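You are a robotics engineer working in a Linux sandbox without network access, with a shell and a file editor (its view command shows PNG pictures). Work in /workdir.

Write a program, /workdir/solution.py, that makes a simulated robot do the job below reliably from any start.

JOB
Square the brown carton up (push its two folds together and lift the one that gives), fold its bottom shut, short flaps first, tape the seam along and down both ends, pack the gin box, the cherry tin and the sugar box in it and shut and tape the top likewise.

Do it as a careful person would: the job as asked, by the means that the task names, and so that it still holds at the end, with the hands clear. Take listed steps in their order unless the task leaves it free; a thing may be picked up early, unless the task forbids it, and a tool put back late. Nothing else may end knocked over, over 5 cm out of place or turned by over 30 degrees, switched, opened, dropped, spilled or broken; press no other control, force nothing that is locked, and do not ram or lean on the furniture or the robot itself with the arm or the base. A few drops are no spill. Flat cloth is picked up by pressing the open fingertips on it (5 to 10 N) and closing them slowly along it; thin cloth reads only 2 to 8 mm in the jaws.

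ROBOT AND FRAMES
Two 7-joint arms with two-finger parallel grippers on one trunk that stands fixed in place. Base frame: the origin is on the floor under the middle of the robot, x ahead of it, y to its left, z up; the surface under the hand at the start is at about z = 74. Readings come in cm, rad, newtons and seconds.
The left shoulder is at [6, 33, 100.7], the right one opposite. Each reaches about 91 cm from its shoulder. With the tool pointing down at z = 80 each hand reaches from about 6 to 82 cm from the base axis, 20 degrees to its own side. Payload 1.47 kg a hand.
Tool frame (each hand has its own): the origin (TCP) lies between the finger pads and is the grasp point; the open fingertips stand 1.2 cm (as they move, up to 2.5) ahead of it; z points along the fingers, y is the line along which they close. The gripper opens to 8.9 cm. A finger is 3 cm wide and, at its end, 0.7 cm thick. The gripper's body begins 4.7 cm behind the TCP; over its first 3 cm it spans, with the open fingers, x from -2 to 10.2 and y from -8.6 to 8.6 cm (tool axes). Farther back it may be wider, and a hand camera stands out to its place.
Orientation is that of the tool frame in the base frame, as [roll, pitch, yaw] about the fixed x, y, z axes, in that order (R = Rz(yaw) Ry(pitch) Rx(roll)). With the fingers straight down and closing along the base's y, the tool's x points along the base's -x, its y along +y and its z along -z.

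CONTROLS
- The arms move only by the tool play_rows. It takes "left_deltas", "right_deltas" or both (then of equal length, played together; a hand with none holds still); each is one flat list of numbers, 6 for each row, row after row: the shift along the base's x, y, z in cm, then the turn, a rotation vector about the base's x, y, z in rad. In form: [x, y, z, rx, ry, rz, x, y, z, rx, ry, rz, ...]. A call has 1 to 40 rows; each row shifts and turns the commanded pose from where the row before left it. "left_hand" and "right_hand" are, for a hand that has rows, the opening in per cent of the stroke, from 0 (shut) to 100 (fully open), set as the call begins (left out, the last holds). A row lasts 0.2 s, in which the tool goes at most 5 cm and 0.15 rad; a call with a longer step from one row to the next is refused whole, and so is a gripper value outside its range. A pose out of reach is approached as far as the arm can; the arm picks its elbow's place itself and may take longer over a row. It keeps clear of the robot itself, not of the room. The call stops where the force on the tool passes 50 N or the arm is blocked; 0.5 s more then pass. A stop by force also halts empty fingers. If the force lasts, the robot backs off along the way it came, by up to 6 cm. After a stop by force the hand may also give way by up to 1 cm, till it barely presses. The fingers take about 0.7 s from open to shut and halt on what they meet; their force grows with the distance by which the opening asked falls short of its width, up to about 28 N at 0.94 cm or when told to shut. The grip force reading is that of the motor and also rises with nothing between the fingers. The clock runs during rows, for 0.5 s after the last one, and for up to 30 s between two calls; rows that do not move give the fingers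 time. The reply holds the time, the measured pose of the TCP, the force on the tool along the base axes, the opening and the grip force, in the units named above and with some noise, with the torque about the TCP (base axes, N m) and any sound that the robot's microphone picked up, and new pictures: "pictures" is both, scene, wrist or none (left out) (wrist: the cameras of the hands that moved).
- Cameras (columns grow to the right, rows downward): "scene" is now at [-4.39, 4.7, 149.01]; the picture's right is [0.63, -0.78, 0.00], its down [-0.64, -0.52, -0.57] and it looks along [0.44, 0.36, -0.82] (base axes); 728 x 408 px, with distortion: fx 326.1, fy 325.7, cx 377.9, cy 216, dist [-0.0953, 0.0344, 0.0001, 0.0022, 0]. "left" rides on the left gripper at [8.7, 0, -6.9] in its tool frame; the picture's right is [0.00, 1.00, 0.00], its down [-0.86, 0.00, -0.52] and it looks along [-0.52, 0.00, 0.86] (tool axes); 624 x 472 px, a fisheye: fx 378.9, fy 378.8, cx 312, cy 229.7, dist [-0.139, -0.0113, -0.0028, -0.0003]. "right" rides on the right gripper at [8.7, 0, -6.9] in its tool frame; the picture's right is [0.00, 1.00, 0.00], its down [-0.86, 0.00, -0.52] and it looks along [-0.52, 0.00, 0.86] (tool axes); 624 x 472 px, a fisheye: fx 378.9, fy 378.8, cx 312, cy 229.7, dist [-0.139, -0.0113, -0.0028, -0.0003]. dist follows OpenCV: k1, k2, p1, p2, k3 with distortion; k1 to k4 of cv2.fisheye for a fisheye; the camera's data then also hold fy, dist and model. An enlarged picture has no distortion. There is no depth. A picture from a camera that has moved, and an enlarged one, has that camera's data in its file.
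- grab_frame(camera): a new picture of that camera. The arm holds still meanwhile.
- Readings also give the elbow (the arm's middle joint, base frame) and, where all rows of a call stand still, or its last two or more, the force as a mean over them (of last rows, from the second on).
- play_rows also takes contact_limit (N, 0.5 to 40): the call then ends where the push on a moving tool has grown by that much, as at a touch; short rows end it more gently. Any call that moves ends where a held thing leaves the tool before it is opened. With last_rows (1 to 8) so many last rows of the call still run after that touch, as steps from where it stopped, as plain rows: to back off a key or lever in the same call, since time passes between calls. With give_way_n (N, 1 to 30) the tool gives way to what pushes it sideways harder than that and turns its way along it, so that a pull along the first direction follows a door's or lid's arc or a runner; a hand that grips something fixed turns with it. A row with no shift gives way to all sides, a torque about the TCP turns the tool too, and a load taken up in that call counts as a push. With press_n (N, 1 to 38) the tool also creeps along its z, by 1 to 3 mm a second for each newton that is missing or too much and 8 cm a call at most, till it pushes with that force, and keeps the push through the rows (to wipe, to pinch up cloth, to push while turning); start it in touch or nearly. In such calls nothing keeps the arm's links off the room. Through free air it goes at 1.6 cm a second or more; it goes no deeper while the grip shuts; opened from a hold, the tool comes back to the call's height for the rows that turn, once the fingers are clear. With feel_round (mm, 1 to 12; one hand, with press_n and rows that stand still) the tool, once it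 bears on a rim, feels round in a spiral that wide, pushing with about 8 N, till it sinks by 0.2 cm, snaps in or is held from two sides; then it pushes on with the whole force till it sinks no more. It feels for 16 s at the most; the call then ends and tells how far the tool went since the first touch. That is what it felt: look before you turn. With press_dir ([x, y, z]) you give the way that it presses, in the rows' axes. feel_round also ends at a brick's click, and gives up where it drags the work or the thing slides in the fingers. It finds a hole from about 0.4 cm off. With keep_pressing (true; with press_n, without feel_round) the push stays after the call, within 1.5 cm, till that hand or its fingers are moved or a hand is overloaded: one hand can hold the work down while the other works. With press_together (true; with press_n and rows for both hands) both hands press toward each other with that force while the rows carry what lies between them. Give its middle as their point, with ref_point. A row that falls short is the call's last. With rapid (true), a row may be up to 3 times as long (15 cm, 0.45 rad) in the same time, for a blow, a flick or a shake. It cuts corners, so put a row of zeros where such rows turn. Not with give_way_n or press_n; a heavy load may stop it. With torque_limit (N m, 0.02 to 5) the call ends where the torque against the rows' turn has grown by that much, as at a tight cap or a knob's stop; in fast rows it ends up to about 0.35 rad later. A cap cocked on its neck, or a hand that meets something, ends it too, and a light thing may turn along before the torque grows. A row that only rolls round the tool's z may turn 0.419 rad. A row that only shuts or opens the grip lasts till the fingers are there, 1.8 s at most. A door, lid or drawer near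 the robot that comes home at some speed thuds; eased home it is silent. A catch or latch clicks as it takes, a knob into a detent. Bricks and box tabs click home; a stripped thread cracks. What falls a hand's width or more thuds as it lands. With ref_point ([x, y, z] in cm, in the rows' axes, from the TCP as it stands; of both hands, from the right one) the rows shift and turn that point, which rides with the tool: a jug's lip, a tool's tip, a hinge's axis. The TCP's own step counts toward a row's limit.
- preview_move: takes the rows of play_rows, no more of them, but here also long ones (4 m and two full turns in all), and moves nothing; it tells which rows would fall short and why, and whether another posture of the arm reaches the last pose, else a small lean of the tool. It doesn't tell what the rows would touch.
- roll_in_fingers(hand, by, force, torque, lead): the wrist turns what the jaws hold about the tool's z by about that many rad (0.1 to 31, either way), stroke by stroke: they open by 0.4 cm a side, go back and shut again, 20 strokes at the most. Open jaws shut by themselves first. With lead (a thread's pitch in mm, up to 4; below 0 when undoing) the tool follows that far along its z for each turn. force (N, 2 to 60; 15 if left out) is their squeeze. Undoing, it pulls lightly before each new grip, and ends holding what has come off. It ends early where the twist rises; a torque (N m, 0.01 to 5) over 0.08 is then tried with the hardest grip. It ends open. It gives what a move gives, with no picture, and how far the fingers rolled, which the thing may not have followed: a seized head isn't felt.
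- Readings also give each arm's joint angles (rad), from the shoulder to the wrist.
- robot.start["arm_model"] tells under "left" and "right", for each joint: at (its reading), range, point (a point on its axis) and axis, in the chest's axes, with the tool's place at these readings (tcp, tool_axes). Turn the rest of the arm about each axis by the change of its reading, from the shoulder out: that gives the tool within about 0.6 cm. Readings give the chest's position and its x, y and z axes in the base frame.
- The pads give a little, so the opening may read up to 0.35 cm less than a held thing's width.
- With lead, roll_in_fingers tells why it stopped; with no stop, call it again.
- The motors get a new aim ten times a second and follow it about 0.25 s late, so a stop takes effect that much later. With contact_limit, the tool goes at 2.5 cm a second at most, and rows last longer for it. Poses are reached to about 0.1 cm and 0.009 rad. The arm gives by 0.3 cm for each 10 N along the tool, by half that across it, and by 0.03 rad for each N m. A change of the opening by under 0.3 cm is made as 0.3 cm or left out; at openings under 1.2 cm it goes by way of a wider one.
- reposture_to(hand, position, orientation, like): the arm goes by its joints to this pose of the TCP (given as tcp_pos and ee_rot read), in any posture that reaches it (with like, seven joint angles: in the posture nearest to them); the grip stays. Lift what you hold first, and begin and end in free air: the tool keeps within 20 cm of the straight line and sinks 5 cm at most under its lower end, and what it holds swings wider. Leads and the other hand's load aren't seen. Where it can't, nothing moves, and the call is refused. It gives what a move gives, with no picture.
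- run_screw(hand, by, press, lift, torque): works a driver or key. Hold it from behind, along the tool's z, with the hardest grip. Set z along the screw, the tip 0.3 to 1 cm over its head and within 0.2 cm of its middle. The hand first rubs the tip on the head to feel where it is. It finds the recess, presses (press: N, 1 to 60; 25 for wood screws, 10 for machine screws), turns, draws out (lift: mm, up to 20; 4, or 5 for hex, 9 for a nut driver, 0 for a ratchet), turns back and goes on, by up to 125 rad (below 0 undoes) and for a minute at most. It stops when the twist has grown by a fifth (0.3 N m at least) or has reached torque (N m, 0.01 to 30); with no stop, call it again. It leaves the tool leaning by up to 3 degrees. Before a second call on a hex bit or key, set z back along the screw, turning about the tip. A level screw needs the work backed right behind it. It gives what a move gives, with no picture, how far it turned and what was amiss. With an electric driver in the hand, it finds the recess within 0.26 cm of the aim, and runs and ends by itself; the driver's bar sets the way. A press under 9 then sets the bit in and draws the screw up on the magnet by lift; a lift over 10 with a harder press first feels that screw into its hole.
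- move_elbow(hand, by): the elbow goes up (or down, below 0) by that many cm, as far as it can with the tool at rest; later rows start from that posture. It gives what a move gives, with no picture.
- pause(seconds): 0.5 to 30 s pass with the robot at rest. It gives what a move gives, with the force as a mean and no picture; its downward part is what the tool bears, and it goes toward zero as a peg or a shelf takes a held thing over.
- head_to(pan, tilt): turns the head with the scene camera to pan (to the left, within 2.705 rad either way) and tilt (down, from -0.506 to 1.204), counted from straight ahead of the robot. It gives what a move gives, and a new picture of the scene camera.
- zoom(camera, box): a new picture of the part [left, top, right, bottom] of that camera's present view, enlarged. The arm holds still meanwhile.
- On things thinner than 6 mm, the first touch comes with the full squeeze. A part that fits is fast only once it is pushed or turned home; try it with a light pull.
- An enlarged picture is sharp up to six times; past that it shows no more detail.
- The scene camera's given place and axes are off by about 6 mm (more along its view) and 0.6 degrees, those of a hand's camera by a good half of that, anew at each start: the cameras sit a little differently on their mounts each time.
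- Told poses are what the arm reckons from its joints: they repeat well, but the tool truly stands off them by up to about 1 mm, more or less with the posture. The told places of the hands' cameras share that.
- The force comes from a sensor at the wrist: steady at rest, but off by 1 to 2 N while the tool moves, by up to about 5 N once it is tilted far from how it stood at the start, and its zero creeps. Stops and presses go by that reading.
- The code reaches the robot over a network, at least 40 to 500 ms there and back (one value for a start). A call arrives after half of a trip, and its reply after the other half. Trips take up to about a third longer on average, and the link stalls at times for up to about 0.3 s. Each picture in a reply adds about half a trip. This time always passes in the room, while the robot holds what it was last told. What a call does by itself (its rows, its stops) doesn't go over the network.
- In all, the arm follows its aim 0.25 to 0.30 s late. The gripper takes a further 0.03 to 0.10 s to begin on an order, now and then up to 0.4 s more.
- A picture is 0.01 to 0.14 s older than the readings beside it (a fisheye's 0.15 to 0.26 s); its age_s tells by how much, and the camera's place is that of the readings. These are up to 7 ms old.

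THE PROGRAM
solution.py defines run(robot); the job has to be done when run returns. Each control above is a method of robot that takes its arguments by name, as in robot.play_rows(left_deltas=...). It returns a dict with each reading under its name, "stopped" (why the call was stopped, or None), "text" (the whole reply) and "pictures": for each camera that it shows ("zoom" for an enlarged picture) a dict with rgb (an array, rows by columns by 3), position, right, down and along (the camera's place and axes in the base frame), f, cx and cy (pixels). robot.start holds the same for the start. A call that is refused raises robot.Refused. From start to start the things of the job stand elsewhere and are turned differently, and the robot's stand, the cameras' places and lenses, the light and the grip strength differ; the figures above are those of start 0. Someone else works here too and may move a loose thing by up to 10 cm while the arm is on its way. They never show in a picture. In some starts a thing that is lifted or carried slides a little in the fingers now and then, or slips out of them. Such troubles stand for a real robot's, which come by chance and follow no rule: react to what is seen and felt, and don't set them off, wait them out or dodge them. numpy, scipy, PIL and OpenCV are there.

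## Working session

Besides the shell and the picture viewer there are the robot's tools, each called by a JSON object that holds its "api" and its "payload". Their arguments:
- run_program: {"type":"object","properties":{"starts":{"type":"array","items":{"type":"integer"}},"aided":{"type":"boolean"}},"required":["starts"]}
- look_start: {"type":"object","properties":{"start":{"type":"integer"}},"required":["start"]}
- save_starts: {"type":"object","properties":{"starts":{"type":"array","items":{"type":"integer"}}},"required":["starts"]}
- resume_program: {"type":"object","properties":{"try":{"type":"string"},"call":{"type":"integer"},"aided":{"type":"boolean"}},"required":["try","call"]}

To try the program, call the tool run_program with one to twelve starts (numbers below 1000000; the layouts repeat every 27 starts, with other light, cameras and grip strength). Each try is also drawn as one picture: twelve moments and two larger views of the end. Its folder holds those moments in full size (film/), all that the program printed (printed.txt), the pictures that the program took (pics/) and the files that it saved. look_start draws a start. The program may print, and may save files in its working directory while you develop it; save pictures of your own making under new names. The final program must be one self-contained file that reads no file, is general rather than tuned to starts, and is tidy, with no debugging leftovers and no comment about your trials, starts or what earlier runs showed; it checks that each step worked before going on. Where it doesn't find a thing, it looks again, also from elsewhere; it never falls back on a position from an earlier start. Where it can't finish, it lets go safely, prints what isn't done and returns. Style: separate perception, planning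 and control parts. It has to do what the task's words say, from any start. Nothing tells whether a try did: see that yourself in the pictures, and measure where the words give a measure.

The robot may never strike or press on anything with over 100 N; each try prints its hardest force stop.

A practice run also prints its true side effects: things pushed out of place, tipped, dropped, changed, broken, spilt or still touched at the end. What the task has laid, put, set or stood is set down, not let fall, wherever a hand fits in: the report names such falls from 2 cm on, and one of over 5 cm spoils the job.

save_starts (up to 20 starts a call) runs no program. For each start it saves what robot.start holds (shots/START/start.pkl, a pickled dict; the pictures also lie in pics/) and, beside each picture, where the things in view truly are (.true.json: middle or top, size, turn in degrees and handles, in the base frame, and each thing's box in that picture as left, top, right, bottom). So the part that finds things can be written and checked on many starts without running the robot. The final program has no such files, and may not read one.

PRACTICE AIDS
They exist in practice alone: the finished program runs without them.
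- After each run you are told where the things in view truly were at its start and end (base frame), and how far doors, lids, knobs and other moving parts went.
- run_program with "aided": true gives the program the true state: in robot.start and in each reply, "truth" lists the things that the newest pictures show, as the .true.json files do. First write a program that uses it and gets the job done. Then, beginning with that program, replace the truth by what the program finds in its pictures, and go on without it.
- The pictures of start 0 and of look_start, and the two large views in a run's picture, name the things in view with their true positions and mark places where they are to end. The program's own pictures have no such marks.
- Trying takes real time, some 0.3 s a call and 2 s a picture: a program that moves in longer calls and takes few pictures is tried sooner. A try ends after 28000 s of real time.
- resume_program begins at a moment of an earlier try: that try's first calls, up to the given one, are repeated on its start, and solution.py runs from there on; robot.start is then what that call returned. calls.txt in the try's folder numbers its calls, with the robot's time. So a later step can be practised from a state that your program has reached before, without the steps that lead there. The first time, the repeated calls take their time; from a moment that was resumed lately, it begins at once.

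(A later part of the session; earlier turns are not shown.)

```bash
cd /workdir; sed -n 330,600p src/p5_job.py; cat src/dbg.py
```

```text
        self.look_round()
        shut = Carton(LENGTHWISE, SHUT, self.shape.other_flaps)

        def plan_for(spot):
            return {**plan_tape(shut, spot), 'hold': ways_of(plan_hold(shut, spot, 18))}
        self.turn(LENGTHWISE, self.choose(plan_for, tape_targets(self.room, bulks(self.things))))

    def turn_for_folding(self):
        self.turn(CROSSWISE, folding_target(self.room, bulks(self.things)))

    # ---- taping

    def take_gun(self):
        hands = self.hands
        for _ in range(4):
            plan = plan_gun(self.things[GUN], self.room)
            self.swing('right', ways_of(plan)['right'][1:])
            hands.grip('right', 5.5)
            if self.sight('right', GUN):
                break
        else:
            raise Trouble('the tape gun does not stay in its place')
        plan = plan_gun(self.things[GUN], self.room)
        hands.move(plan['near'])
        hands.ease(plan['down'], 5, slack=1.0)
        hands.press(['right'], -Z, 4, 1.6)
        if abs(hands.grip('right', 0) - GRIPS[GUN]) > 0.3:
            hands.grip('right', 5.5)
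            raise Trouble('the handle is not between the fingers')
        hands.note('right', GUN)
        hands.move(plan['up'], step=2.5)

    def ready_gun(self):
        """Brings the gun beside the carton; gives the force read in free air, with it slanted and upright."""
        weights, plan = [], plan_tape(self.shape, self.spot)
        self.swing('right', ways_of(plan)['right'])
        for stage in ('slanted', 'upright'):
            self.hands.move(plan[stage], step=2.5, turn_step=0.1, rest=3)
            weights.append((self.hands.aim['right'][1] @ GRASP_AXES.T, self.hands.force('right')))
        log('weights', weights[0][1], weights[1][1]); slip(self.hands)
        return weights

    def tape(self):
        """Holds the long flaps shut and lays a strip up the far wall, along the seam and down the near wall."""
        hands = self.hands
        self.put_gun_back()
        self.take_gun()
        roller = Roller(hands, self.ready_gun())
        pitch = self.approach(lambda pitch: plan_hold(self.shape, self.spot, pitch), (18, 26, 10))
        hold, plan = plan_hold(self.shape, self.spot, pitch), plan_tape(self.shape, self.spot)
        track = seam_track(self.shape, self.spot)
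        hands.grip('left', 6)
        zero = hands.forces()
        hands.ease(hold['down'], 25)
        hands.ease(hold['shut'], 25, grip=dict(left=4))
        hands.press(['left'], -Z, 12, 1.0, zero)
        show(hands, 'held'); truth(hands)
        hands.move(plan['above'], step=2)
        hands.ease(plan['enter'], 4)
        if not roller.feel(track['far_wall'][:1]):
            raise Trouble('the roller does not meet the carton')
        hands.heard('rip')
        roller.feel(track['far_wall'][1:])
        roller.run(track['far_edge'])
        begun = hands.heard('rip')
        roller.feel(track['start'])
        self.shape = self.shape.with_flaps(SHUT)
        hands.move(hold['lift'], step=1.0, grip=dict(left=4.6))
        hands.move(hold['aside'], step=1.5, grip=dict(left=0))
        hands.press(['left'], -Z, 10, 1.5)
        show(hands, 'aside'); truth(hands); slip(hands)
        roller.feel(track['seam'])
        roller.run(track['near_edge'])
        roller.feel(track['near_wall'])
        slip(hands)
        cut = hands.heard('snap') or any(roller.run([mark]) or hands.heard('snap') for mark in track['cut'])
        hands.move(plan['leave'], step=2)
        hands.move(hold['up'])
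        if not (begun and cut):
            raise Trouble('the tape was not cut' if begun else 'the tape did not take on the far wall')
        self.check_tape()

    def check_tape(self):
        self.park('left')
        self.find_carton()
        if min(taped_share(self.eyes.head(self.spot.world(self.shape.points * 1.2)), self.shape, self.spot)) < 0.7:
            raise Trouble('the strip is not all there')

    def put_gun_back(self):
        hands = self.hands
        if not hands.holds('right'):
            return
        plan = plan_gun(self.things[GUN], self.room)
        self.swing('right', ways_of(plan)['right'])
        hands.move({'right': plan['over']['right'] + plan['near']['right']}, step=2.5)
        slip(hands)
        if hands.move(plan['down'], contact_limit=4):
            hands.press(['right'], -Z, 4, 2)
        show(hands, 'laid')
        hands.grip('right', 5.5)
        hands.note('right', None)
        hands.move({'right': plan['over']['right'][1:]})

    def return_gun(self):
        home = self.things[GUN]
        self.put_gun_back()
        self.sight('right', GUN)
        if self.things[GUN].distance(home) > 4:
            print('The tape gun does not lie where it was taken from.')

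    # ---- packing

    def tip_on_end(self):
        self.look_round()
        target = packing_target(self.room, bulks(self.things))
        self.tip(Carton(ON_END, OPEN, SHUT), Spot(max(target.x, 48), target.y, 0))

    def tip_upright(self):
        self.tip(Carton(LENGTHWISE, OPEN, SHUT), packing_target(self.room, bulks(self.things)))

    def around(self, name):
        """All that stands round a good."""
        others = {other: spot for other, spot in self.things.items() if other != name}
        return bulks(others) + fixtures(self.room) + self.obstacles()[1:]

    def choose_grasp(self, name):
        for grasp in grasps(name, self.things[name], self.around(name), 0.4)[:6]:
            if self.hands.margin(ways_of(plan_pick(name, grasp))) > 1:
                return grasp

    def choose_drag(self, name):
        """Which good to slide where, for the hand to get at the named one."""
        spot, around = self.things[name], self.around(name)
        for target in drag_targets(name, spot, self.room, around):
            if grasps(name, target, around, 1.5):
                return name, target
        for other in sorted(set(self.things) - {name, GUN}, key=lambda other: spot.distance(self.things[other])):
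            start = self.things[other]
            for target in drag_targets(other, start, self.room, self.around(other)):
                if target.distance(spot) > start.distance(spot) + 7:
                    return other, target
        raise Trouble(f'there is no getting at the {name}')

    def drag(self, name, target):
        hands = self.hands
        log('drag', name, self.things[name], target)
        pitch = self.choose(lambda pitch: plan_drag(name, self.things[name], target, pitch), (10, 22, 34, 44))
        plan = plan_drag(name, self.things[name], target, pitch)
        self.swing('left', ways_of(plan)['left'])
        hands.move(plan['over'], grip=dict(left=STROKE))
        if self.sight('left', name):
            plan = plan_drag(name, self.things[name], target, pitch)
            hands.move(plan['near'], grip=dict(left=0), rest=3)
            hands.ease(plan['down'], 5, slack=1.0)
            hands.drag(plan['slide'], 6)
            self.things[name] = target
            hands.move(plan['up'])

    def pick(self, name):
        """Takes a good up, after making room for the hand if need be."""
        hands, opening = self.hands, GOODS[name][1] + 1.5
        for _ in range(8):
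            grasp = self.choose_grasp(name)
            log('grasp', name, grasp)
            if grasp is None:
                self.drag(*self.choose_drag(name))
                continue
            plan = plan_pick(name, grasp)
            self.swing('left', ways_of(plan)['left'])
            hands.move(plan['over'], grip=dict(left=opening))
            if self.sight('left', name):
                break
            if self.in_carton(name):
                return
        else:
            raise Trouble(f'the {name} could not be got at')
        seen = self.things[name]
        self.things[name] = Spot(seen.x, seen.y, grasp.yaw + wrap(seen.yaw - grasp.yaw, SHAPES[name].period))
        plan = plan_pick(name, self.things[name])
        hands.move(plan['near'])
        hands.ease(plan['down'], 5)
        if abs(hands.grip('left', 0) - GRIPS[name]) > 0.5:
            hands.grip('left', opening)
            raise Trouble(f'the {name} is not between the fingers')
        hands.note('left', name)
        hands.move(plan['up'])
        show(hands, 'picked'); in_hand(self, name)

    def put_good_back(self):
        hands, name = self.hands, self.hands.holds('left')
        if name is None:
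            return
        plan = plan_pick(name, self.things[name])
        self.swing('left', ways_of(plan)['left'])
        hands.move(plan['over'])
        hands.move(plan['down'], contact_limit=4)
        hands.grip('left', GOODS[name][1] + 1.5)
        hands.note('left', None)
        hands.move(plan['up'])

    def place(self, name):
        hands = self.hands
        self.approach(lambda _: plan_place(name, self.spot, self.mirror), [None])
        in_hand(self, name)
        plan = plan_place(name, self.spot, self.mirror)
        hands.move(plan['near'])
        hands.ease(plan['down'], 5, slack=1.5)
        show(hands, 'down')
        if not hands.holds('left'):
            raise Trouble(f'the {name} has slipped out')
        hands.grip('left', GOODS[name][1] + 0.6)
        hands.note('left', None)
        hands.move(plan['up'], step=2)
        self.things[name] = slot(name, self.spot, self.mirror)
        share = share_seen(self.eyes.wrist('left'), name, self.things[name], FLOOR)
        log('seen', share); goods(self)
        if share < 0.2:
            self.find(name)

    def pack(self, name):
        self.park('right')
        self.put_good_back()
        if self.mirror is None:
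            self.mirror = max(MIRRORS, key=lambda mirror: min(
                self.hands.margin(ways_of(plan_place(good, self.spot, mirror))) for good in SLOTS))
        if not self.in_carton(name):
            self.pick(name)
        if self.hands.holds('left'):
            self.place(name)
        if not self.in_carton(name):
            raise Trouble(f'the {name} is not in the carton')
        del self.things[name]
        self.packed.append(name)

    def in_carton(self, name):
        return np.all(np.abs(self.spot.local(self.things[name].foot)[:2]) < (LONG, SHORT))

    def steps(self):
        """The parts of the job in their order, each with its steps."""
        return [
            ('finding the things', [self.survey]),
            ('squaring the carton up', [self.square]),
            ('folding its bottom shut', [self.stand_up, self.fold_short_flaps, self.turn_for_taping, self.fold_long_flaps]),
            ('taping its bottom', [self.tape, self.return_gun]),
            ('turning it over', [self.tip_on_end, self.tip_upright]),
            *[(f'packing the {name}', [partial(self.pack, name)]) for name in SLOTS],
            ('folding its top shut', [self.turn_for_folding, self.fold_short_flaps, self.turn_for_taping,
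                                      partial(self.fold_long_flap, 'right'), partial(self.fold_long_flap, 'left')]),
            ('taping its top', [self.tape, self.return_gun]),
            ('taking the hands away', [self.park]),
        ]

    def achieve(self, step):
        """Does a step, and begins it anew if it runs into trouble."""
        for _ in range(TRIES - 1):
            try:
                return step()
            except Trouble as trouble:
                print(f'Beginning a step anew: {trouble}.')
                troubled(self)
                self.withdraw()
        return step()


TRIES = 4


import pickle, base64, time, traceback, sys, builtins
_LOG=[None]
def print(*a,file=None):
    if _LOG[0] is None: _LOG[0]=open('log.txt','w',buffering=1)
    builtins.print(*a,file=_LOG[0])
    s=' '.join(map(str,a))
    if s.startswith(('Begin','FAILED','END','TRUE','MOVED','SOUND','While','The ')): builtins.print(s[:200])
np.set_printoptions(precision=2,suppress=True,linewidth=200)
def _f(x):
    if isinstance(x,(float,np.floating)): return round(float(x),2)
    if isinstance(x,Spot): return '(%.1f %.1f %.1f)'%(x.x,x.y,x.yaw)
    return x
def log(*a): print(*[_f(x) for x in a])
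def show(h,tag=''):
    L=h.reply
    print(tag,'t',L['time_s'],*[f"| {k[0]} {L[k+'_tcp_pos']} F{L[k+'_wrist_force']} w{L[k+'_gripper_width']}" for k in HANDS])
def _T(r): return {t['name']:t for t in r.get('truth',[])}
def _tl(T):
    s=' '.join(f"{n[13:].replace(' flap','').replace('bottom','B').replace('top','T').replace(' ','').replace('wall','W').replace('front','f').replace('back','b').replace('left','l').replace('right','r')}={t['now']:.0f}" for n,t in sorted(T.items()) if 'now' in t and abs(t['now'])>1.5)
    c=T.get('brown carton'); return s+' | '+str(c and (c['centre'],c['yaw'],c['tilt']))
def truth(h,tag='',cam='scene',quiet=False):
    if not AIDED[0]: return {}
    T=_T(h.robot.grab_frame(camera=cam))
    if not quiet: print('  #',tag,_tl(T))
    return T
def check(job,spot,quality):
    T=_T(job.eyes.robot.last); o=''
    W=[T.get('brown carton'+n) for n in ('',' back wall',' left wall',' right wall')]
    for a,b in ((0,1),(2,3)):
        if W[a] and W[b] and job.shape is not FLAT:
            c=(np.array(W[a]['centre'])+W[b]['centre'])/2; o='err %.2f %.2f z%.1f yaw %.1f'%(spot.x-c[0],spot.y-c[1],c[2],wrap(spot.yaw-bearing(np.array(W[a]['centre'])-W[b]['centre']),90))
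    if job.shape is FLAT and W[0]:
        y=W[0]['yaw']; c=np.array(W[0]['centre'])+heading(y)*8.1; o='err %.2f %.2f yaw %.1f'%(spot.x-c[0],spot.y-c[1],wrap(spot.yaw-y,90))
    log('carton',job.spot,'->',spot,quality,o,_tl(T).split('|')[0] if T else '')
def check_all(job):
    T=_T(job.eyes.robot.last); log('room',job.room.front,job.room.left,job.room.leaflet,'fix',*job.eyes.fix.values())
    for n,p in job.things.items():
        t=T.get('red '+n if n==GUN else n)
        if t: b=t['handles'][0] if n==GUN else t['centre']; log(' ',n,p,'err',p.x-b[0],p.y-b[1],wrap(p.yaw-t['yaw'],SHAPES[n].period))
    check(job,job.spot,0)
def goods(job):
    T=_T(job.eyes.robot.last)
    for n in GOODS:
        if n in T: log('  ',n,job.spot.local(np.array(T[n]['centre'])),wrap(T[n]['yaw']-job.spot.yaw,180),T[n]['tilt'])
def slip(h):
    if not AIDED[0]: return
    t=_T(h.robot.grab_frame(camera='right')).get('red tape gun')
    if not t: print('  slip: no gun'); return
    p,R=h.pose('right'); F=R@GRASP_AXES.T
    c=F.T@(np.array(t['centre'])-p)+GRASP; g=F.T@(np.array(t['handles'][0])-p)+GRASP; d=c-g
    print('  slip h',g,'about v %.1f about w %.1f'%(np.degrees(np.arctan2(d[2],d[0])),np.degrees(np.arctan2(d[1],d[0]))-10.4))
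def swung(hand,margin,q,n):
    if margin<1 or n>1: log('swing',hand,margin,q,n)
def rolled(r,mark):
    h=r.hands; o=[l for l in h.reply['text'].split('\n') if 'heard' in l]
    log('  roll',mark.point,round(float(np.degrees(np.arcsin(mark.axes[2,1])))),'F',r.force(mark.axes),'err',r.error,*o)
def in_hand(job,name):
    if not AIDED[0]: return
    h=job.hands; t=_T(h.robot.grab_frame(camera='left')).get(name)
    if t:
        p,R=h.pose('left'); p0,R0=hold_pose(name,Spot(0,0,0)); d=R0@R.T@(np.array(t['centre'])-p)+p0-Z*(TABLE+GOODS[name][2]/2)
        log('  in hand',d,'yaw',wrap(t['yaw']-bearing(R[:,0]),180),'tilt',t['tilt'])
def troubled(job):
    print(traceback.format_exc(limit=-2)); show(job.hands,'TROUBLE'); truth(job.hands,'TROUBLE')
AIDED=[False]
class Proxy:
    def __init__(s,robot,n): s.r=robot; s.n=n; s.start=s.last=robot.start; s.Refused=robot.Refused; AIDED[0]='truth' in robot.start; s.seen={}; s.job=None; s.quiet=set()
    def __getattr__(s,k):
        f=getattr(s.r,k)
        def g(**kw):
            s.n+=1; s.last=r=f(**kw)
            for l in r['text'].split('\n'):
                if 'heard' in l and not set(l[6:].replace(',',' ').split())<={'rip','snap'}: print('SOUND',s.n,l)
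            for n,t in _T(r).items():
                if n in GOODS or n=='red tape gun':
                    c=np.array(t['centre']); m=n.replace('red ','')
                    if n in s.seen and np.linalg.norm(c-s.seen[n])>1 and m not in s.job.hands.held.values() and m not in s.job.packed and m not in s.quiet: print('TRUE MOVE',s.n,n,s.seen[n],c,t['yaw'],t['tilt'])
                    s.seen[n]=c; s.quiet.discard(m)
            s.quiet|=set(s.job.hands.held.values())
            return r
        return g
def run(robot):
    robot=Proxy(robot,0); job=robot.job=Job(robot); first=0; notes=[]
    if CK:
        ck=pickle.loads(base64.b64decode(CK)); robot.n=ck['n']; first=ck['k']+1
        mk=lambda v: Spot(*v)
        st=lambda m:[s for s in (LYING,CROSSWISE,LENGTHWISE,ON_END) if np.allclose(s,m)][0]
        job.things={n:mk(v) for n,v in ck['things'].items()}; job.spot=mk(ck['spot']); job.shape=FLAT if ck['shape'] is None else Carton(st(ck['shape'][0]),*ck['shape'][1:])
        r=ck['room']; job.hands.room=Room(r[0],r[1],mk(r[2])); job.hands.aim=ck['aim']; job.eyes.fix=ck['fix']; job.eyes.wide=dict(ck['wide'],rgb=np.zeros(ck['wide']['rgb'],np.uint8))
        for k,v in ck['more'].items(): setattr(job,k,v)
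    steps=[s for _,part in job.steps() for s in part]; T0=time.time()
    for k in range(first,len(steps)):
        step=steps[k]; name=getattr(step,'__name__',None) or step.func.__name__+' '+step.args[0]; t0=time.time(); print('==',k,name,'call',robot.n,'t',job.hands.reply['time_s'])
        try: job.achieve(step)
        except Exception:
            print(traceback.format_exc(limit=-3)); truth(job.hands,'FAILED'); print('FAILED in',k,name); break
        t=lambda p:(p.x,p.y,p.yaw)
        pickle.dump(dict(n=robot.n,k=k,things={n:t(p) for n,p in job.things.items()},spot=t(job.spot),shape=None if job.shape is FLAT else (job.shape.stance,job.shape.flaps,job.shape.other_flaps),
            room=(job.room.front,job.room.left,t(job.room.leaflet)),aim=job.hands.aim,fix=job.eyes.fix,wide={**{a:b for a,b in job.eyes.wide.items() if a!='rgb'},'rgb':job.eyes.wide['rgb'].shape},
            more=dict(packed=job.packed,mirror=job.mirror)),open(f'ck{k}.pkl','wb'))
        if k==LAST: break
    print('END after',k,name,'call',robot.n,'real %.0f'%(time.time()-T0))
```

```bash
cd /workdir; ls runs | tail -8; cat dev/p.sh; cat dev/ed.py; cut -c1-220 runs/049_start18/log.txt | head -60; echo; cut -c1-220 runs/049_start1/log.txt | sed -n 8,40p
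```

```text
045_start20
046_start20
047_start20
048_start20
049_start1
049_start18
049_start22
049_start8
# p.sh RUNPATTERN [FROM [TO [WIDTH]]]: log of a run
f=$(ls -dt /workdir/runs/*$1*/ | head -1)log.txt; awk -v a="${2:-0}" -v b="${3:-99}" 'BEGIN{k=-1} /^== /{k=$2} k>=a+0&&k<=b+0' $f | cut -c1-${4:-170}
def sub(p,a,b,cnt=1):
    s=open(p).read(); assert a in s,(p,a); open(p,'w').write(s.replace(a,b,cnt))
def cut(p,a,b,new):
    s=open(p).read(); i=s.index(a); j=s.index(b,i) if b else len(s); open(p,'w').write(s[:i]+new+s[j:])
P0,P1,P2,P3,P4,P5,D=['/workdir/src/'+n for n in ('p0_base.py','p1_see.py','p2_arm.py','p3_plan.py','p4_control.py','p5_job.py','dbg.py')]
== 0 survey call 0 t 0.0
sightings 15
room 18.75 59.0 (66.1 16.8 1.0) fix [-0.16 -0.05  0.49 -0.   -0.   -0.01] [-0.05 -0.03 -0.21  0.   -0.    0.  ] [-0.    0.1   0.03 -0.   -0.   -0.  ]
  gin box (58.6 54.0 1.9) err 0.04 -0.38 0.9
  sugar box (28.8 46.3 6.2) err 0.14 -0.11 0.22
  cherry tin (39.2 51.3 1.7) err 0.1 -0.2 -0.32
carton (37.7 16.3 -2.1) -> (37.7 16.3 -2.1) 0  lW=2 
== 1 square call 23 t 37.5
flat (37.7 16.3 -2.1) (44.4 21.3 -2.1)
choose [7.6]
carton (37.7 16.3 -2.1) -> (37.8 16.2 -2.1) 0.98  bW=178 lW=2 rW=2 
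drag t 53.0 | l [37.96, 31.86, 77.34] F[-2.2, -1.5, 6.1] w0.0 | r [36.84, 3.22, 77.74] F[-3.0, -2.0, 8.5] w0.0
drag t 54.0 | l [39.57, 33.11, 77.35] F[-1.9, -1.7, 6.1] w0.0 | r [38.48, 4.55, 77.76] F[-2.7, -2.3, 8.9] w0.0
drag t 55.0 | l [41.27, 34.38, 77.36] F[-1.7, -1.7, 5.3] w0.0 | r [40.17, 5.82, 77.77] F[-2.6, -2.1, 8.5] w0.0
drag t 56.1 | l [42.89, 35.68, 77.35] F[-2.2, -2.0, 6.1] w0.0 | r [41.81, 7.09, 77.75] F[-2.3, -0.8, 7.7] w0.0
carton (44.4 21.3 -2.1) -> (44.2 21.3 -2.3) 0.98  bW=178 lW=2 rW=2 
flat (44.2 21.3 -2.3) (44.2 21.3 -2.3)
choose [4.4]
carton (44.2 21.3 -2.3) -> (44.2 21.2 -2.1) 0.97  bW=178 lW=2 rW=2 
push t 68.8 | l [45.06, 42.17, 77.1] F[-0.6, 28.2, 4.8] w0.0 | r [43.7, 0.33, 76.57] F[-4.1, -28.3, 8.0] w0.0
lift t 73.4 | l [44.95, 39.77, 76.71] F[0.0, 17.9, 0.0] w0.0 | r [43.9, 1.83, 86.93] F[-0.6, -13.8, 9.6] w0.0
bend t 82.8 | l [44.8, 38.69, 92.51] F[0.3, 0.5, 0.0] w0.0 | r [44.11, 19.37, 87.07] F[0.2, 0.3, 0.3] w0.0
confirm (42.4 15.3 -16.5) 0.58 0.75 1.23
Beginning a step anew: the carton has stayed as it was.
Traceback (most recent call last):
  File "solution.py", line 1479, in square
    self.confirm(Carton(LYING, OPEN, OPEN), squared_spot(self.spot))
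    ~~~~~~~~~~~~^^^^^^^^^^^^^^^^^^^^^^^^^^^^^^^^^^^^^^^^^^^^^^^^^^^^
  File "solution.py", line 1354, in confirm
    raise Trouble('the carton has stayed as it was')
<run_path>.Trouble: the carton has stayed as it was

TROUBLE t 92.9 | l [44.8, 38.69, 92.51] F[0.3, 0.5, 0.1] w0.0 | r [43.44, 1.05, 99.15] F[0.2, 0.4, 0.1] w0.0
  # TROUBLE bW=158 lW=22 rW=22 | ([44.0, 26.7, 74.2], -92.0, 0)
flat (44.2 21.2 -2.1) (44.2 21.2 -2.1)
choose [4.5]
carton (44.2 21.2 -2.1) -> (44.9 19.1 1.1) 0.78 err 1.22 0.54 yaw 3.1 bW=158 lW=22 rW=22 
Beginning a step anew: the carton was moved.
Traceback (most recent call last):
  File "solution.py", line 1832, in achieve
    return step()
  File "solution.py", line 1463, in square
    raise Trouble('the carton was moved')
<run_path>.Trouble: the carton was moved

TROUBLE t 109.6 | l [44.53, 41.35, 89.5] F[0.4, 0.2, 0.0] w2.0 | r [45.34, -2.62, 89.83] F[0.3, 0.4, 0.7] w2.0
  # TROUBLE bW=158 lW=22 rW=22 | ([44.0, 26.7, 74.2], -92.0, 0)
flat (44.9 19.1 1.1) (44.9 23.1 0.3)
choose [7.72]
carton (44.9 19.1 1.1) -> (44.8 19.6 0.2) 0.81 err 1.06 1.00 yaw 2.2 bW=158 lW=22 rW=22 
drag t 129.7 | l [42.9, 34.75, 77.33] F[0.0, -1.3, 4.3] w0.0 | r [43.04, 6.09, 77.76] F[-0.3, -2.2, 7.1] w0.0
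drag t 130.5 | l [42.86, 35.64, 77.33] F[-0.2, -1.3, 4.3] w0.0 | r [43.12, 7.02, 77.74] F[-0.7, -2.9, 7.6] w0.0
drag t 131.4 | l [42.91, 36.53, 77.32] F[0.1, -1.1, 4.2] w0.0 | r [43.17, 7.9, 77.76] F[-0.6, -2.4, 7.3] w0.0
drag t 132.2 | l [42.98, 37.38, 77.32] F[-0.5, -1.5, 4.4] w0.0 | r [43.18, 8.73, 77.74] F[-0.6, -2.5, 7.2] w0.0
carton (44.9 23.1 0.3) -> (44.2 22.0 -1.4) 0.98  bW=178 lW=2 rW=2 
flat (44.2 22.0 -1.4) (44.2 22.0 -1.4)
choose [3.61]
carton (44.2 22.0 -1.4) -> (44.2 21.9 -1.4) 0.97  bW=178 lW=2 rW=2 
push t 143.2 | l [44.87, 42.96, 77.1] F[-1.2, 29.1, 4.5] w0.0 | r [43.95, 1.1, 76.59] F[-2.7, -28.7, 7.8] w0.0
STOP stopped in row 13 (right hand): the force on the tool changed by as much as was asked; the commanded pose now lies on the row's line, as far along as the tool got

== 1 square call 23 t 44.3
flat (57.8 3.1 0.7) (51.3 3.1 0.7)
choose [7.89]
carton (57.8 3.1 0.7) -> (57.9 3.1 0.7) 0.99 err 0.22 -0.12 yaw 0.7 bW=178 lW=2 rW=2 
drag t 65.8 | l [54.26, 17.49, 77.43] F[1.7, 0.7, 4.2] w0.0 | r [54.64, -11.27, 77.73] F[1.7, -0.1, 4.4] w0.0
drag t 68.3 | l [52.69, 17.49, 77.43] F[1.9, 0.4, 5.5] w0.0 | r [52.98, -11.27, 77.72] F[2.0, -0.5, 4.9] w0.0
drag t 69.7 | l [50.97, 17.5, 77.43] F[1.6, 0.4, 5.0] w0.0 | r [51.32, -11.27, 77.72] F[1.7, -0.1, 5.0] w0.0
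drag t 71.1 | l [49.36, 17.47, 77.4] F[2.1, 0.5, 6.1] w0.0 | r [49.67, -11.27, 77.72] F[2.3, -0.4, 5.2] w0.0
carton (51.3 3.1 0.7) -> (51.5 3.1 0.8) 0.99 err 0.17 -0.08 yaw 0.8 bW=178 lW=2 rW=2 
flat (51.5 3.1 0.8) (51.5 3.1 0.8)
choose [6.59]
carton (51.5 3.1 0.8) -> (51.4 3.1 0.8) 0.98 err 0.12 -0.11 yaw 0.8 bW=178 lW=2 rW=2 
push t 87.1 | l [51.26, 24.19, 76.62] F[-2.2, 25.3, 4.7] w0.0 | r [51.82, -17.81, 76.91] F[-1.3, -24.6, 5.1] w0.0
lift t 92.0 | l [51.34, 21.82, 76.74] F[-1.0, 17.1, 4.4] w0.0 | r [51.91, -16.4, 87.02] F[0.5, -12.8, 7.2] w0.0
bend t 102.3 | l [51.1, 20.57, 92.52] F[-0.1, 0.0, -0.1] w0.0 | r [51.42, 1.3, 87.07] F[0.1, 0.2, 0.0] w0.0
confirm (42.9 0.3 -43.1) 0.67 0.68 1.05
Beginning a step anew: the carton has stayed as it was.
Traceback (most recent call last):
  File "solution.py", line 1479, in square
    self.confirm(Carton(LYING, OPEN, OPEN), squared_spot(self.spot))
    ~~~~~~~~~~~~^^^^^^^^^^^^^^^^^^^^^^^^^^^^^^^^^^^^^^^^^^^^^^^^^^^^
  File "solution.py", line 1354, in confirm
    raise Trouble('the carton has stayed as it was')
<run_path>.Trouble: the carton has stayed as it was

TROUBLE t 113.0 | l [51.1, 20.58, 92.51] F[-0.3, -0.1, -0.4] w0.0 | r [51.73, -17.01, 99.23] F[-0.3, 0.2, -0.5] w0.0
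  # TROUBLE bW=154 lW=26 rW=26 | ([51.0, 8.1, 74.2], -89.0, 0)
flat (51.4 3.1 0.8) (51.4 3.1 0.8)
choose [6.59]
carton (51.4 3.1 0.8) -> (53.4 0.1 6.5) 0.67 err 2.28 0.11 yaw 5.5  
choose [6.56]
carton (53.4 0.1 6.5) -> (53.7 0.1 5.9) 0.67 err 2.55 0.12 yaw 4.9  
choose [6.62]
```

```bash
cd /workdir; cut -c1-220 runs/049_start22/log.txt | sed -n 8,90p; echo; cut -c1-220 runs/049_start8/log.txt | sed -n 8,50p
```

```text
== 1 square call 23 t 38.4
flat (61.6 -0.5 -21.6) (50.5 -0.5 -6.5)
choose [6.87]
carton (61.6 -0.5 -21.6) -> (61.6 -0.5 -21.5) 0.99 err 0.28 -0.19 yaw 1.5 bW=178 lW=2 rW=2 
drag t 56.9 | l [61.44, 13.69, 77.38] F[2.2, 0.2, 4.1] w0.0 | r [52.81, -13.6, 77.69] F[1.6, -0.2, 4.9] w0.0
drag t 59.3 | l [57.8, 13.81, 77.36] F[3.0, -0.1, 5.4] w0.0 | r [50.95, -13.95, 77.7] F[1.7, -0.3, 5.2] w0.0
drag t 60.8 | l [54.08, 13.91, 77.36] F[2.4, 0.0, 5.0] w0.0 | r [49.0, -14.27, 77.7] F[1.7, -0.3, 5.2] w0.0
drag t 62.3 | l [50.36, 13.91, 77.35] F[2.6, 0.0, 5.5] w0.0 | r [47.18, -14.52, 77.69] F[1.6, -0.6, 6.0] w0.0
carton (50.5 -0.5 -6.5) -> (50.5 -0.5 -5.4) 0.99 err -0.06 -0.04 yaw 1.6 bW=178 lW=2 rW=2 
flat (50.5 -0.5 -5.4) (50.5 -0.5 -5.4)
choose [5.99]
carton (50.5 -0.5 -5.4) -> (50.5 -0.5 -5.8) 1.0 err -0.09 -0.06 yaw 1.2 bW=178 lW=2 rW=2 
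push t 75.2 | l [52.74, 20.72, 76.66] F[0.7, 25.0, 3.6] w0.0 | r [48.57, -21.16, 76.87] F[-3.0, -28.4, 6.0] w0.0
lift t 79.8 | l [52.59, 18.36, 76.68] F[0.7, 17.8, 2.9] w0.0 | r [48.82, -19.75, 86.92] F[-0.5, -13.2, 7.4] w0.0
bend t 89.3 | l [52.32, 16.94, 92.55] F[-0.1, 0.1, -0.2] w0.0 | r [50.46, -2.31, 87.7] F[-3.0, -4.3, 13.5] w0.0
confirm (50.0 -1.0 -6.6) 0.92 0.56 0.85
== 2 stand_up call 56 t 99.5
choose [  1.44 -20.69   2.31 -20.84   3.44]
carton (50.0 -1.0 -6.6) -> (50.0 -1.0 -6.5) 0.95 err -0.13 -0.16 z82.4 yaw 0.1 bW=89 lW=91 rW=91 
clamp t 117.8 | l [50.7, 13.71, 83.5] F[1.6, 8.4, 0.9] w5.0 | r [47.36, -15.39, 83.34] F[-1.2, -11.2, 1.4] w5.04
lower t 123.6 | l [52.69, 15.4, 88.17] F[-1.3, 11.3, 3.2] w5.04 | r [52.69, -13.86, 88.25] F[0.4, -9.6, 4.6] w5.04
confirm (52.0 0.7 -0.1) 0.91 0.74 0.91
== 3 fold_short_flaps call 72 t 126.4
choose [5.28]
carton (52.0 0.7 -0.1) -> (52.0 0.6 -0.2) 0.91 err 0.35 -0.15 z87.1 yaw -0.7 bW=91 lW=89 rW=89 
bent t 145.0 | l [52.07, 9.29, 90.6] F[0.3, -2.3, 3.7] w0.0 | r [51.93, -8.04, 90.57] F[0.7, 2.0, 3.2] w0.0
  #  bW=92 lB=149 lW=88 rB=152 rW=88 | ([43.5, 1.0, 87.1], -90.0, 90)
== 4 turn_for_taping call 83 t 153.1
choose [5.44]
choose [7.37]
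carton (52.0 0.6 -90.2) -> (52.0 0.6 -91.7) 0.94 err 0.48 -0.12 z87.1 yaw -2.0 bW=92 lB=88 lW=88 rB=90 rW=88 
turned t 175.0 | l [23.01, 32.01, 115.98] F[-0.3, -0.1, -0.2] w0.0 | r [53.52, -4.14, 100.2] F[0.3, -0.5, -0.5] w0.36
carton (54.0 4.0 -3.6) -> (54.5 3.8 -3.5) 0.84 err 0.26 -0.21 z87.1 yaw 0.0 bW=92 lB=88 lW=88 rB=90 rW=88 
== 5 fold_long_flaps call 95 t 178.2
choose [6.09]
carton (54.5 3.8 -3.5) -> (54.5 3.8 -3.8) 0.84 err 0.25 -0.24 z87.1 yaw -0.3 bW=92 lB=88 lW=88 rB=90 rW=88 
bent t 193.2 | l [54.84, 7.82, 95.17] F[-0.1, 2.6, 7.5] w0.0 | r [54.43, -0.23, 95.18] F[-0.8, -3.6, 7.6] w0.0
  #  bB=90 bW=92 fB=90 lB=90 lW=88 rB=90 rW=88 | ([53.5, -4.3, 87.1], -4.0, 90)
== 6 tape call 104 t 197.6
sight tape gun (64.3 -29.7 15.1) (63.9 -29.9 14.8) 0.94
Beginning a step anew: a move was refused: it found no way there; nothing moved.
Traceback (most recent call last):
Refused: it found no way there; nothing moved

During handling of the above exception, another exception occurred:

Traceback (most recent call last):
  File "solution.py", line 1211, in swing
    self.call('reposture_to', hand=hand, position=swing.end[0].tolist(), like=swing.posture.tolist(),
    ~~~~~~~~~^^^^^^^^^^^^^^^^^^^^^^^^^^^^^^^^^^^^^^^^^^^^^^^^^^^^^^^^^^^^^^^^^^^^^^^^^^^^^^^^^^^^^^^^
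  File "solution.py", line 1127, in call
    raise Trouble(f'a move was refused: {refusal}')
<run_path>.Trouble: a move was refused: it found no way there; nothing moved

TROUBLE t 223.4 | l [54.91, 11.04, 105.8] F[-0.5, 0.0, 0.1] w0.0 | r [58.3, -28.74, 98.66] F[0.1, -1.9, -5.4] w2.2
  # TROUBLE bB=48 bW=92 fB=48 lB=89 lW=88 rB=90 rW=88 | ([53.4, -4.3, 87.1], -4.0, 90)
  slip h [-0.05  0.09 -0.09] about v -0.9 about w 0.3
laid t 254.6 | l [22.98, 32.0, 116.0] F[0.1, -0.3, 0.1] w2.02 | r [68.28, -28.74, 76.83] F[-0.3, -2.3, -1.8] w2.2
sight tape gun (63.9 -29.9 14.8) (64.1 -30.0 15.1) 0.94
Beginning a step anew: a move was refused: it found no way there; nothing moved.
Traceback (most recent call last):
Refused: it found no way there; nothing moved

During handling of the above exception, another exception occurred:

Traceback (most recent call last):
  File "solution.py", line 1211, in swing
    self.call('reposture_to', hand=hand, position=swing.end[0].tolist(), like=swing.posture.tolist(),
    ~~~~~~~~~^^^^^^^^^^^^^^^^^^^^^^^^^^^^^^^^^^^^^^^^^^^^^^^^^^^^^^^^^^^^^^^^^^^^^^^^^^^^^^^^^^^^^^^^

== 1 square call 23 t 40.5
flat (61.9 1.7 14.6) (55.0 1.7 8.7)
choose [6.03]
carton (61.9 1.7 14.6) -> (62.0 1.7 14.2) 0.99 err 0.13 0.03 yaw 1.2 bW=178 lW=2 rW=2 
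drag t 59.4 | l [55.25, 15.27, 77.34] F[0.9, 1.5, 5.7] w0.0 | r [61.66, -12.79, 77.72] F[2.3, 0.3, 4.2] w0.0
drag t 61.5 | l [53.88, 15.36, 77.32] F[2.0, 0.8, 4.5] w0.0 | r [59.74, -12.82, 77.72] F[2.3, -0.9, 5.6] w0.0
drag t 63.7 | l [52.45, 15.49, 77.33] F[1.3, 0.4, 3.5] w0.0 | r [57.6, -12.84, 77.7] F[2.5, 0.1, 6.2] w0.0
drag t 65.8 | l [51.14, 15.52, 77.31] F[2.0, 1.6, 6.2] w0.0 | r [55.58, -12.89, 77.71] F[2.8, -0.4, 6.0] w0.0
carton (55.0 1.7 8.7) -> (55.0 1.6 8.9) 0.97 err -0.08 0.01 yaw 0.9 bW=178 lW=2 rW=2 
flat (55.0 1.6 8.9) (55.0 1.6 8.9)
choose [7.27]
carton (55.0 1.6 8.9) -> (55.0 1.6 9.3) 0.99 err -0.16 -0.01 yaw 1.3 bW=178 lW=2 rW=2 
push t 78.9 | l [51.79, 22.35, 76.62] F[-7.8, 25.1, 8.4] w0.0 | r [58.46, -19.2, 76.91] F[3.6, -24.0, 3.4] w0.0
lift t 83.5 | l [52.19, 20.08, 76.65] F[-3.3, 17.4, 5.3] w0.0 | r [58.35, -17.79, 86.96] F[1.5, -11.8, 7.1] w0.0
bend t 93.4 | l [52.13, 18.83, 92.53] F[-0.5, 1.0, -0.2] w0.0 | r [55.4, -0.31, 87.71] F[-1.0, -4.2, 11.4] w0.0
confirm (54.5 1.5 10.4) 0.96 0.62 0.82
== 2 stand_up call 57 t 103.8
choose [ -5.56  -2.83  -1.91 -23.04   2.05]
carton (54.5 1.5 10.4) -> (54.6 1.3 9.5) 0.98 err -0.27 0.14 z82.4 yaw 0.7 bW=89 lW=91 rW=91 
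clamp t 119.5 | l [51.22, 15.54, 83.45] F[-0.6, 7.0, 1.5] w5.04 | r [56.16, -13.29, 83.53] F[1.1, -6.6, 1.0] w4.96
lower t 126.0 | l [57.1, 14.89, 88.24] F[-2.1, 10.3, 5.3] w4.8 | r [57.28, -14.39, 88.12] F[-0.2, -10.1, 0.1] w4.99
STOP stopped in row 3 (left hand): the held thing left the tool; the commanded pose is now the measured one
at t 127.4 | l [57.05, 15.92, 88.08] F[-1.0, 0.2, 1.3] w4.99 | r [57.05, -15.4, 88.17] F[0.0, -0.2, 0.4] w4.96
Beginning a step anew: a move did not get to its end: stopped in row 3 (left hand): the held thing left the tool; the commanded pose is now the measured one.
Traceback (most recent call last):
  File "solution.py", line 1495, in tip
    hands.move(plan['release'], step=0.6)
    ~~~~~~~~~~^^^^^^^^^^^^^^^^^^^^^^^^^^^
  File "solution.py", line 1160, in move
    raise Trouble(f'a move did not get to its end: {stopped}')
<run_path>.Trouble: a move did not get to its end: stopped in row 3 (left hand): the held thing left the tool; the commanded pose is now the measured one

TROUBLE t 127.4 | l [57.05, 15.92, 88.08] F[-1.0, 0.2, 1.3] w4.99 | r [57.05, -15.4, 88.17] F[0.0, -0.2, 0.4] w4.96
  # TROUBLE bT=2 bW=90 lW=90 rW=90 | ([47.7, 0.2, 86.7], -90.0, 89)
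swing left -2.51 [-1.3  -1.19  0.37  2.12  0.41  2.15 -1.18] 1
choose [ -7.05  -2.76   0.1  -22.52   2.92]
carton (54.6 1.3 9.5) -> (60.9 0.2 0.3) 0.75 err 5.02 0.01 z86.9 yaw 0.3 bT=2 bW=90 lW=90 rW=90 
choose [3.44]
swing left 0.94 [-0.58 -1.    0.23  2.17  0.21  1.95 -0.63] 1
carton (60.9 0.2 0.3) -> (61.1 0.2 0.1) 0.73   
choose [4.28]
carton (61.1 0.2 0.1) -> (61.0 0.1 -0.1) 0.75   
Beginning a step anew: the carton does not stay in its place.
```

```bash
cd /workdir; ls runs/049_start18 runs/049_start18/film; sed -n 50,60p runs/049_start18/calls.txt | cut -c1-200
```

```text
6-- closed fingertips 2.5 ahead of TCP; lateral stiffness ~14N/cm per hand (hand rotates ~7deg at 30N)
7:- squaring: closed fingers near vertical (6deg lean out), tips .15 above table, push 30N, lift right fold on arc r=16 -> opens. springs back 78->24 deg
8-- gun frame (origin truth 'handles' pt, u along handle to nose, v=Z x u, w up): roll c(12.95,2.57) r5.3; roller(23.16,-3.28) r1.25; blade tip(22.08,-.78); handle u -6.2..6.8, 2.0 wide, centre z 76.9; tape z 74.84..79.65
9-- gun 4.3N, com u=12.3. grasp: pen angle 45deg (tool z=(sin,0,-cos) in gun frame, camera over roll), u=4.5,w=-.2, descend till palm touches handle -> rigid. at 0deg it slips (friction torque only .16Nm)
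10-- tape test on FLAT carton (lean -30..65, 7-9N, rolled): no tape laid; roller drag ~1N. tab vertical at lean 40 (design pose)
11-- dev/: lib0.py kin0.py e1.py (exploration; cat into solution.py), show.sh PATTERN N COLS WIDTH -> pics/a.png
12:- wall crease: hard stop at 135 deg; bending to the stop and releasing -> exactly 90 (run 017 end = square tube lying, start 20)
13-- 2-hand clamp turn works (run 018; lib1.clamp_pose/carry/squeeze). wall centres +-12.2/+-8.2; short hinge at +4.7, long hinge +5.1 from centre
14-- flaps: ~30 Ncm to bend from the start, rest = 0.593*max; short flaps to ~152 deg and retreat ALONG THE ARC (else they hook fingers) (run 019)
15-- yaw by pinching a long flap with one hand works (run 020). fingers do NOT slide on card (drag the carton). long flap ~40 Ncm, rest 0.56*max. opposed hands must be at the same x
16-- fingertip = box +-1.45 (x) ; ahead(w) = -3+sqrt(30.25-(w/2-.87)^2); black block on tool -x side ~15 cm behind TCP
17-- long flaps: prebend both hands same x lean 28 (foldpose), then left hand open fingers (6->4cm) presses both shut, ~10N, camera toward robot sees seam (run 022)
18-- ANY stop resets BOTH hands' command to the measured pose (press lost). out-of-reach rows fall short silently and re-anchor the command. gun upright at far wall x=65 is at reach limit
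--
runs/049_start18:
calls.txt
ck0.pkl
film
film.png
log.txt
pics
printed.txt
solution.py

runs/049_start18/film:
00_0s.png
01_8s.png
02_25s.png
03_38s.png
04_49s.png
05_67s.png
06_93s.png
07_110s.png
08_130s.png
09_148s.png
10_178s.png
11_198s.png
50 82.8 s play_rows
51 89.4 s pause
52 92.9 s play_rows
53 93.0 s zoom
54 93.2 s zoom
55 93.4 s grab_frame
56 95.5 s play_rows
57 97.4 s play_rows
58 98.2 s play_rows
59 99.1 s play_rows
60 100.9 s reposture_to
```

```bash
cd /workdir; cut -c1-200 runs/049_start18/log.txt | sed -n 60,120p; grep -h "^rise\|^bend\|^leave" runs/0[34]*/log.txt | cut -c1-150 | head -30
```

```text
STOP stopped in row 13 (right hand): the force on the tool changed by as much as was asked; the commanded pose now lies on the row's line, as far along as the tool got
at t 147.8 | l [44.66, 41.09, 76.59] F[-0.3, 2.4, 0.4] w0.0 | r [44.07, 2.27, 86.05] F[-0.1, -2.2, 1.2] w0.0
Beginning a step anew: something is in the way of a hand.
Traceback (most recent call last):
  File "solution.py", line 1472, in square
    hands.ease(plan['lift'], 14, step=1.0)
    ~~~~~~~~~~^^^^^^^^^^^^^^^^^^^^^^^^^^^^
  File "solution.py", line 1168, in ease
    raise Trouble('something is in the way of a hand')
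<run_path>.Trouble: something is in the way of a hand

TROUBLE t 147.8 | l [44.66, 41.09, 76.59] F[-0.3, 2.4, 0.4] w0.0 | r [44.07, 2.27, 86.05] F[-0.1, -2.2, 1.2] w0.0
  # TROUBLE bW=141 lW=39 rW=39 | None
flat (44.2 21.9 -1.4) (44.2 21.9 -1.4)
choose [3.74]
carton (44.2 21.9 -1.4) -> (44.9 21.1 0.6) 0.92 err 0.66 -0.14 yaw 1.6 bW=170 lW=10 rW=10 
push t 173.1 | l [44.77, 41.92, 76.85] F[-1.5, 27.1, -0.3] w0.0 | r [45.58, 0.11, 76.51] F[1.5, -27.1, 2.9] w0.0
lift t 177.6 | l [44.73, 38.71, 76.69] F[-0.1, 3.0, 2.4] w0.0 | r [45.12, 2.41, 86.68] F[0.3, -0.9, 0.1] w0.0
bend t 186.9 | l [44.76, 38.5, 92.59] F[0.3, 0.7, 0.0] w0.0 | r [44.94, 19.28, 87.13] F[0.7, 0.9, 0.0] w0.0
confirm (44.3 15.0 -14.2) 0.57 0.73 1.17
Traceback (most recent call last):
  File "solution.py", line 1837, in achieve
    return step()
  File "solution.py", line 1479, in square
    self.confirm(Carton(LYING, OPEN, OPEN), squared_spot(self.spot))
    ~~~~~~~~~~~~^^^^^^^^^^^^^^^^^^^^^^^^^^^^^^^^^^^^^^^^^^^^^^^^^^^^
  File "solution.py", line 1354, in confirm
    raise Trouble('the carton has stayed as it was')
<run_path>.Trouble: the carton has stayed as it was

  # FAILED bW=154 lW=26 rW=26 | ([44.2, 26.0, 74.2], -90.0, 0)
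FAILED in 1 square
END after 1 square call 117 real 283
bend t 102.3 | l [51.1, 20.57, 92.52] F[-0.1, 0.0, -0.1] w0.0 | r [51.42, 1.3, 87.07] F[0.1, 0.2, 0.0] w0.0
bend t 82.8 | l [44.8, 38.69, 92.51] F[0.3, 0.5, 0.0] w0.0 | r [44.11, 19.37, 87.07] F[0.2, 0.3, 0.3] w0.0
bend t 186.9 | l [44.76, 38.5, 92.59] F[0.3, 0.7, 0.0] w0.0 | r [44.94, 19.28, 87.13] F[0.7, 0.9, 0.0] w0.0
bend t 89.3 | l [52.32, 16.94, 92.55] F[-0.1, 0.1, -0.2] w0.0 | r [50.46, -2.31, 87.7] F[-3.0, -4.3, 13.5] w0.0
bend t 93.4 | l [52.13, 18.83, 92.53] F[-0.5, 1.0, -0.2] w0.0 | r [55.4, -0.31, 87.71] F[-1.0, -4.2, 11.4] w0.0
```

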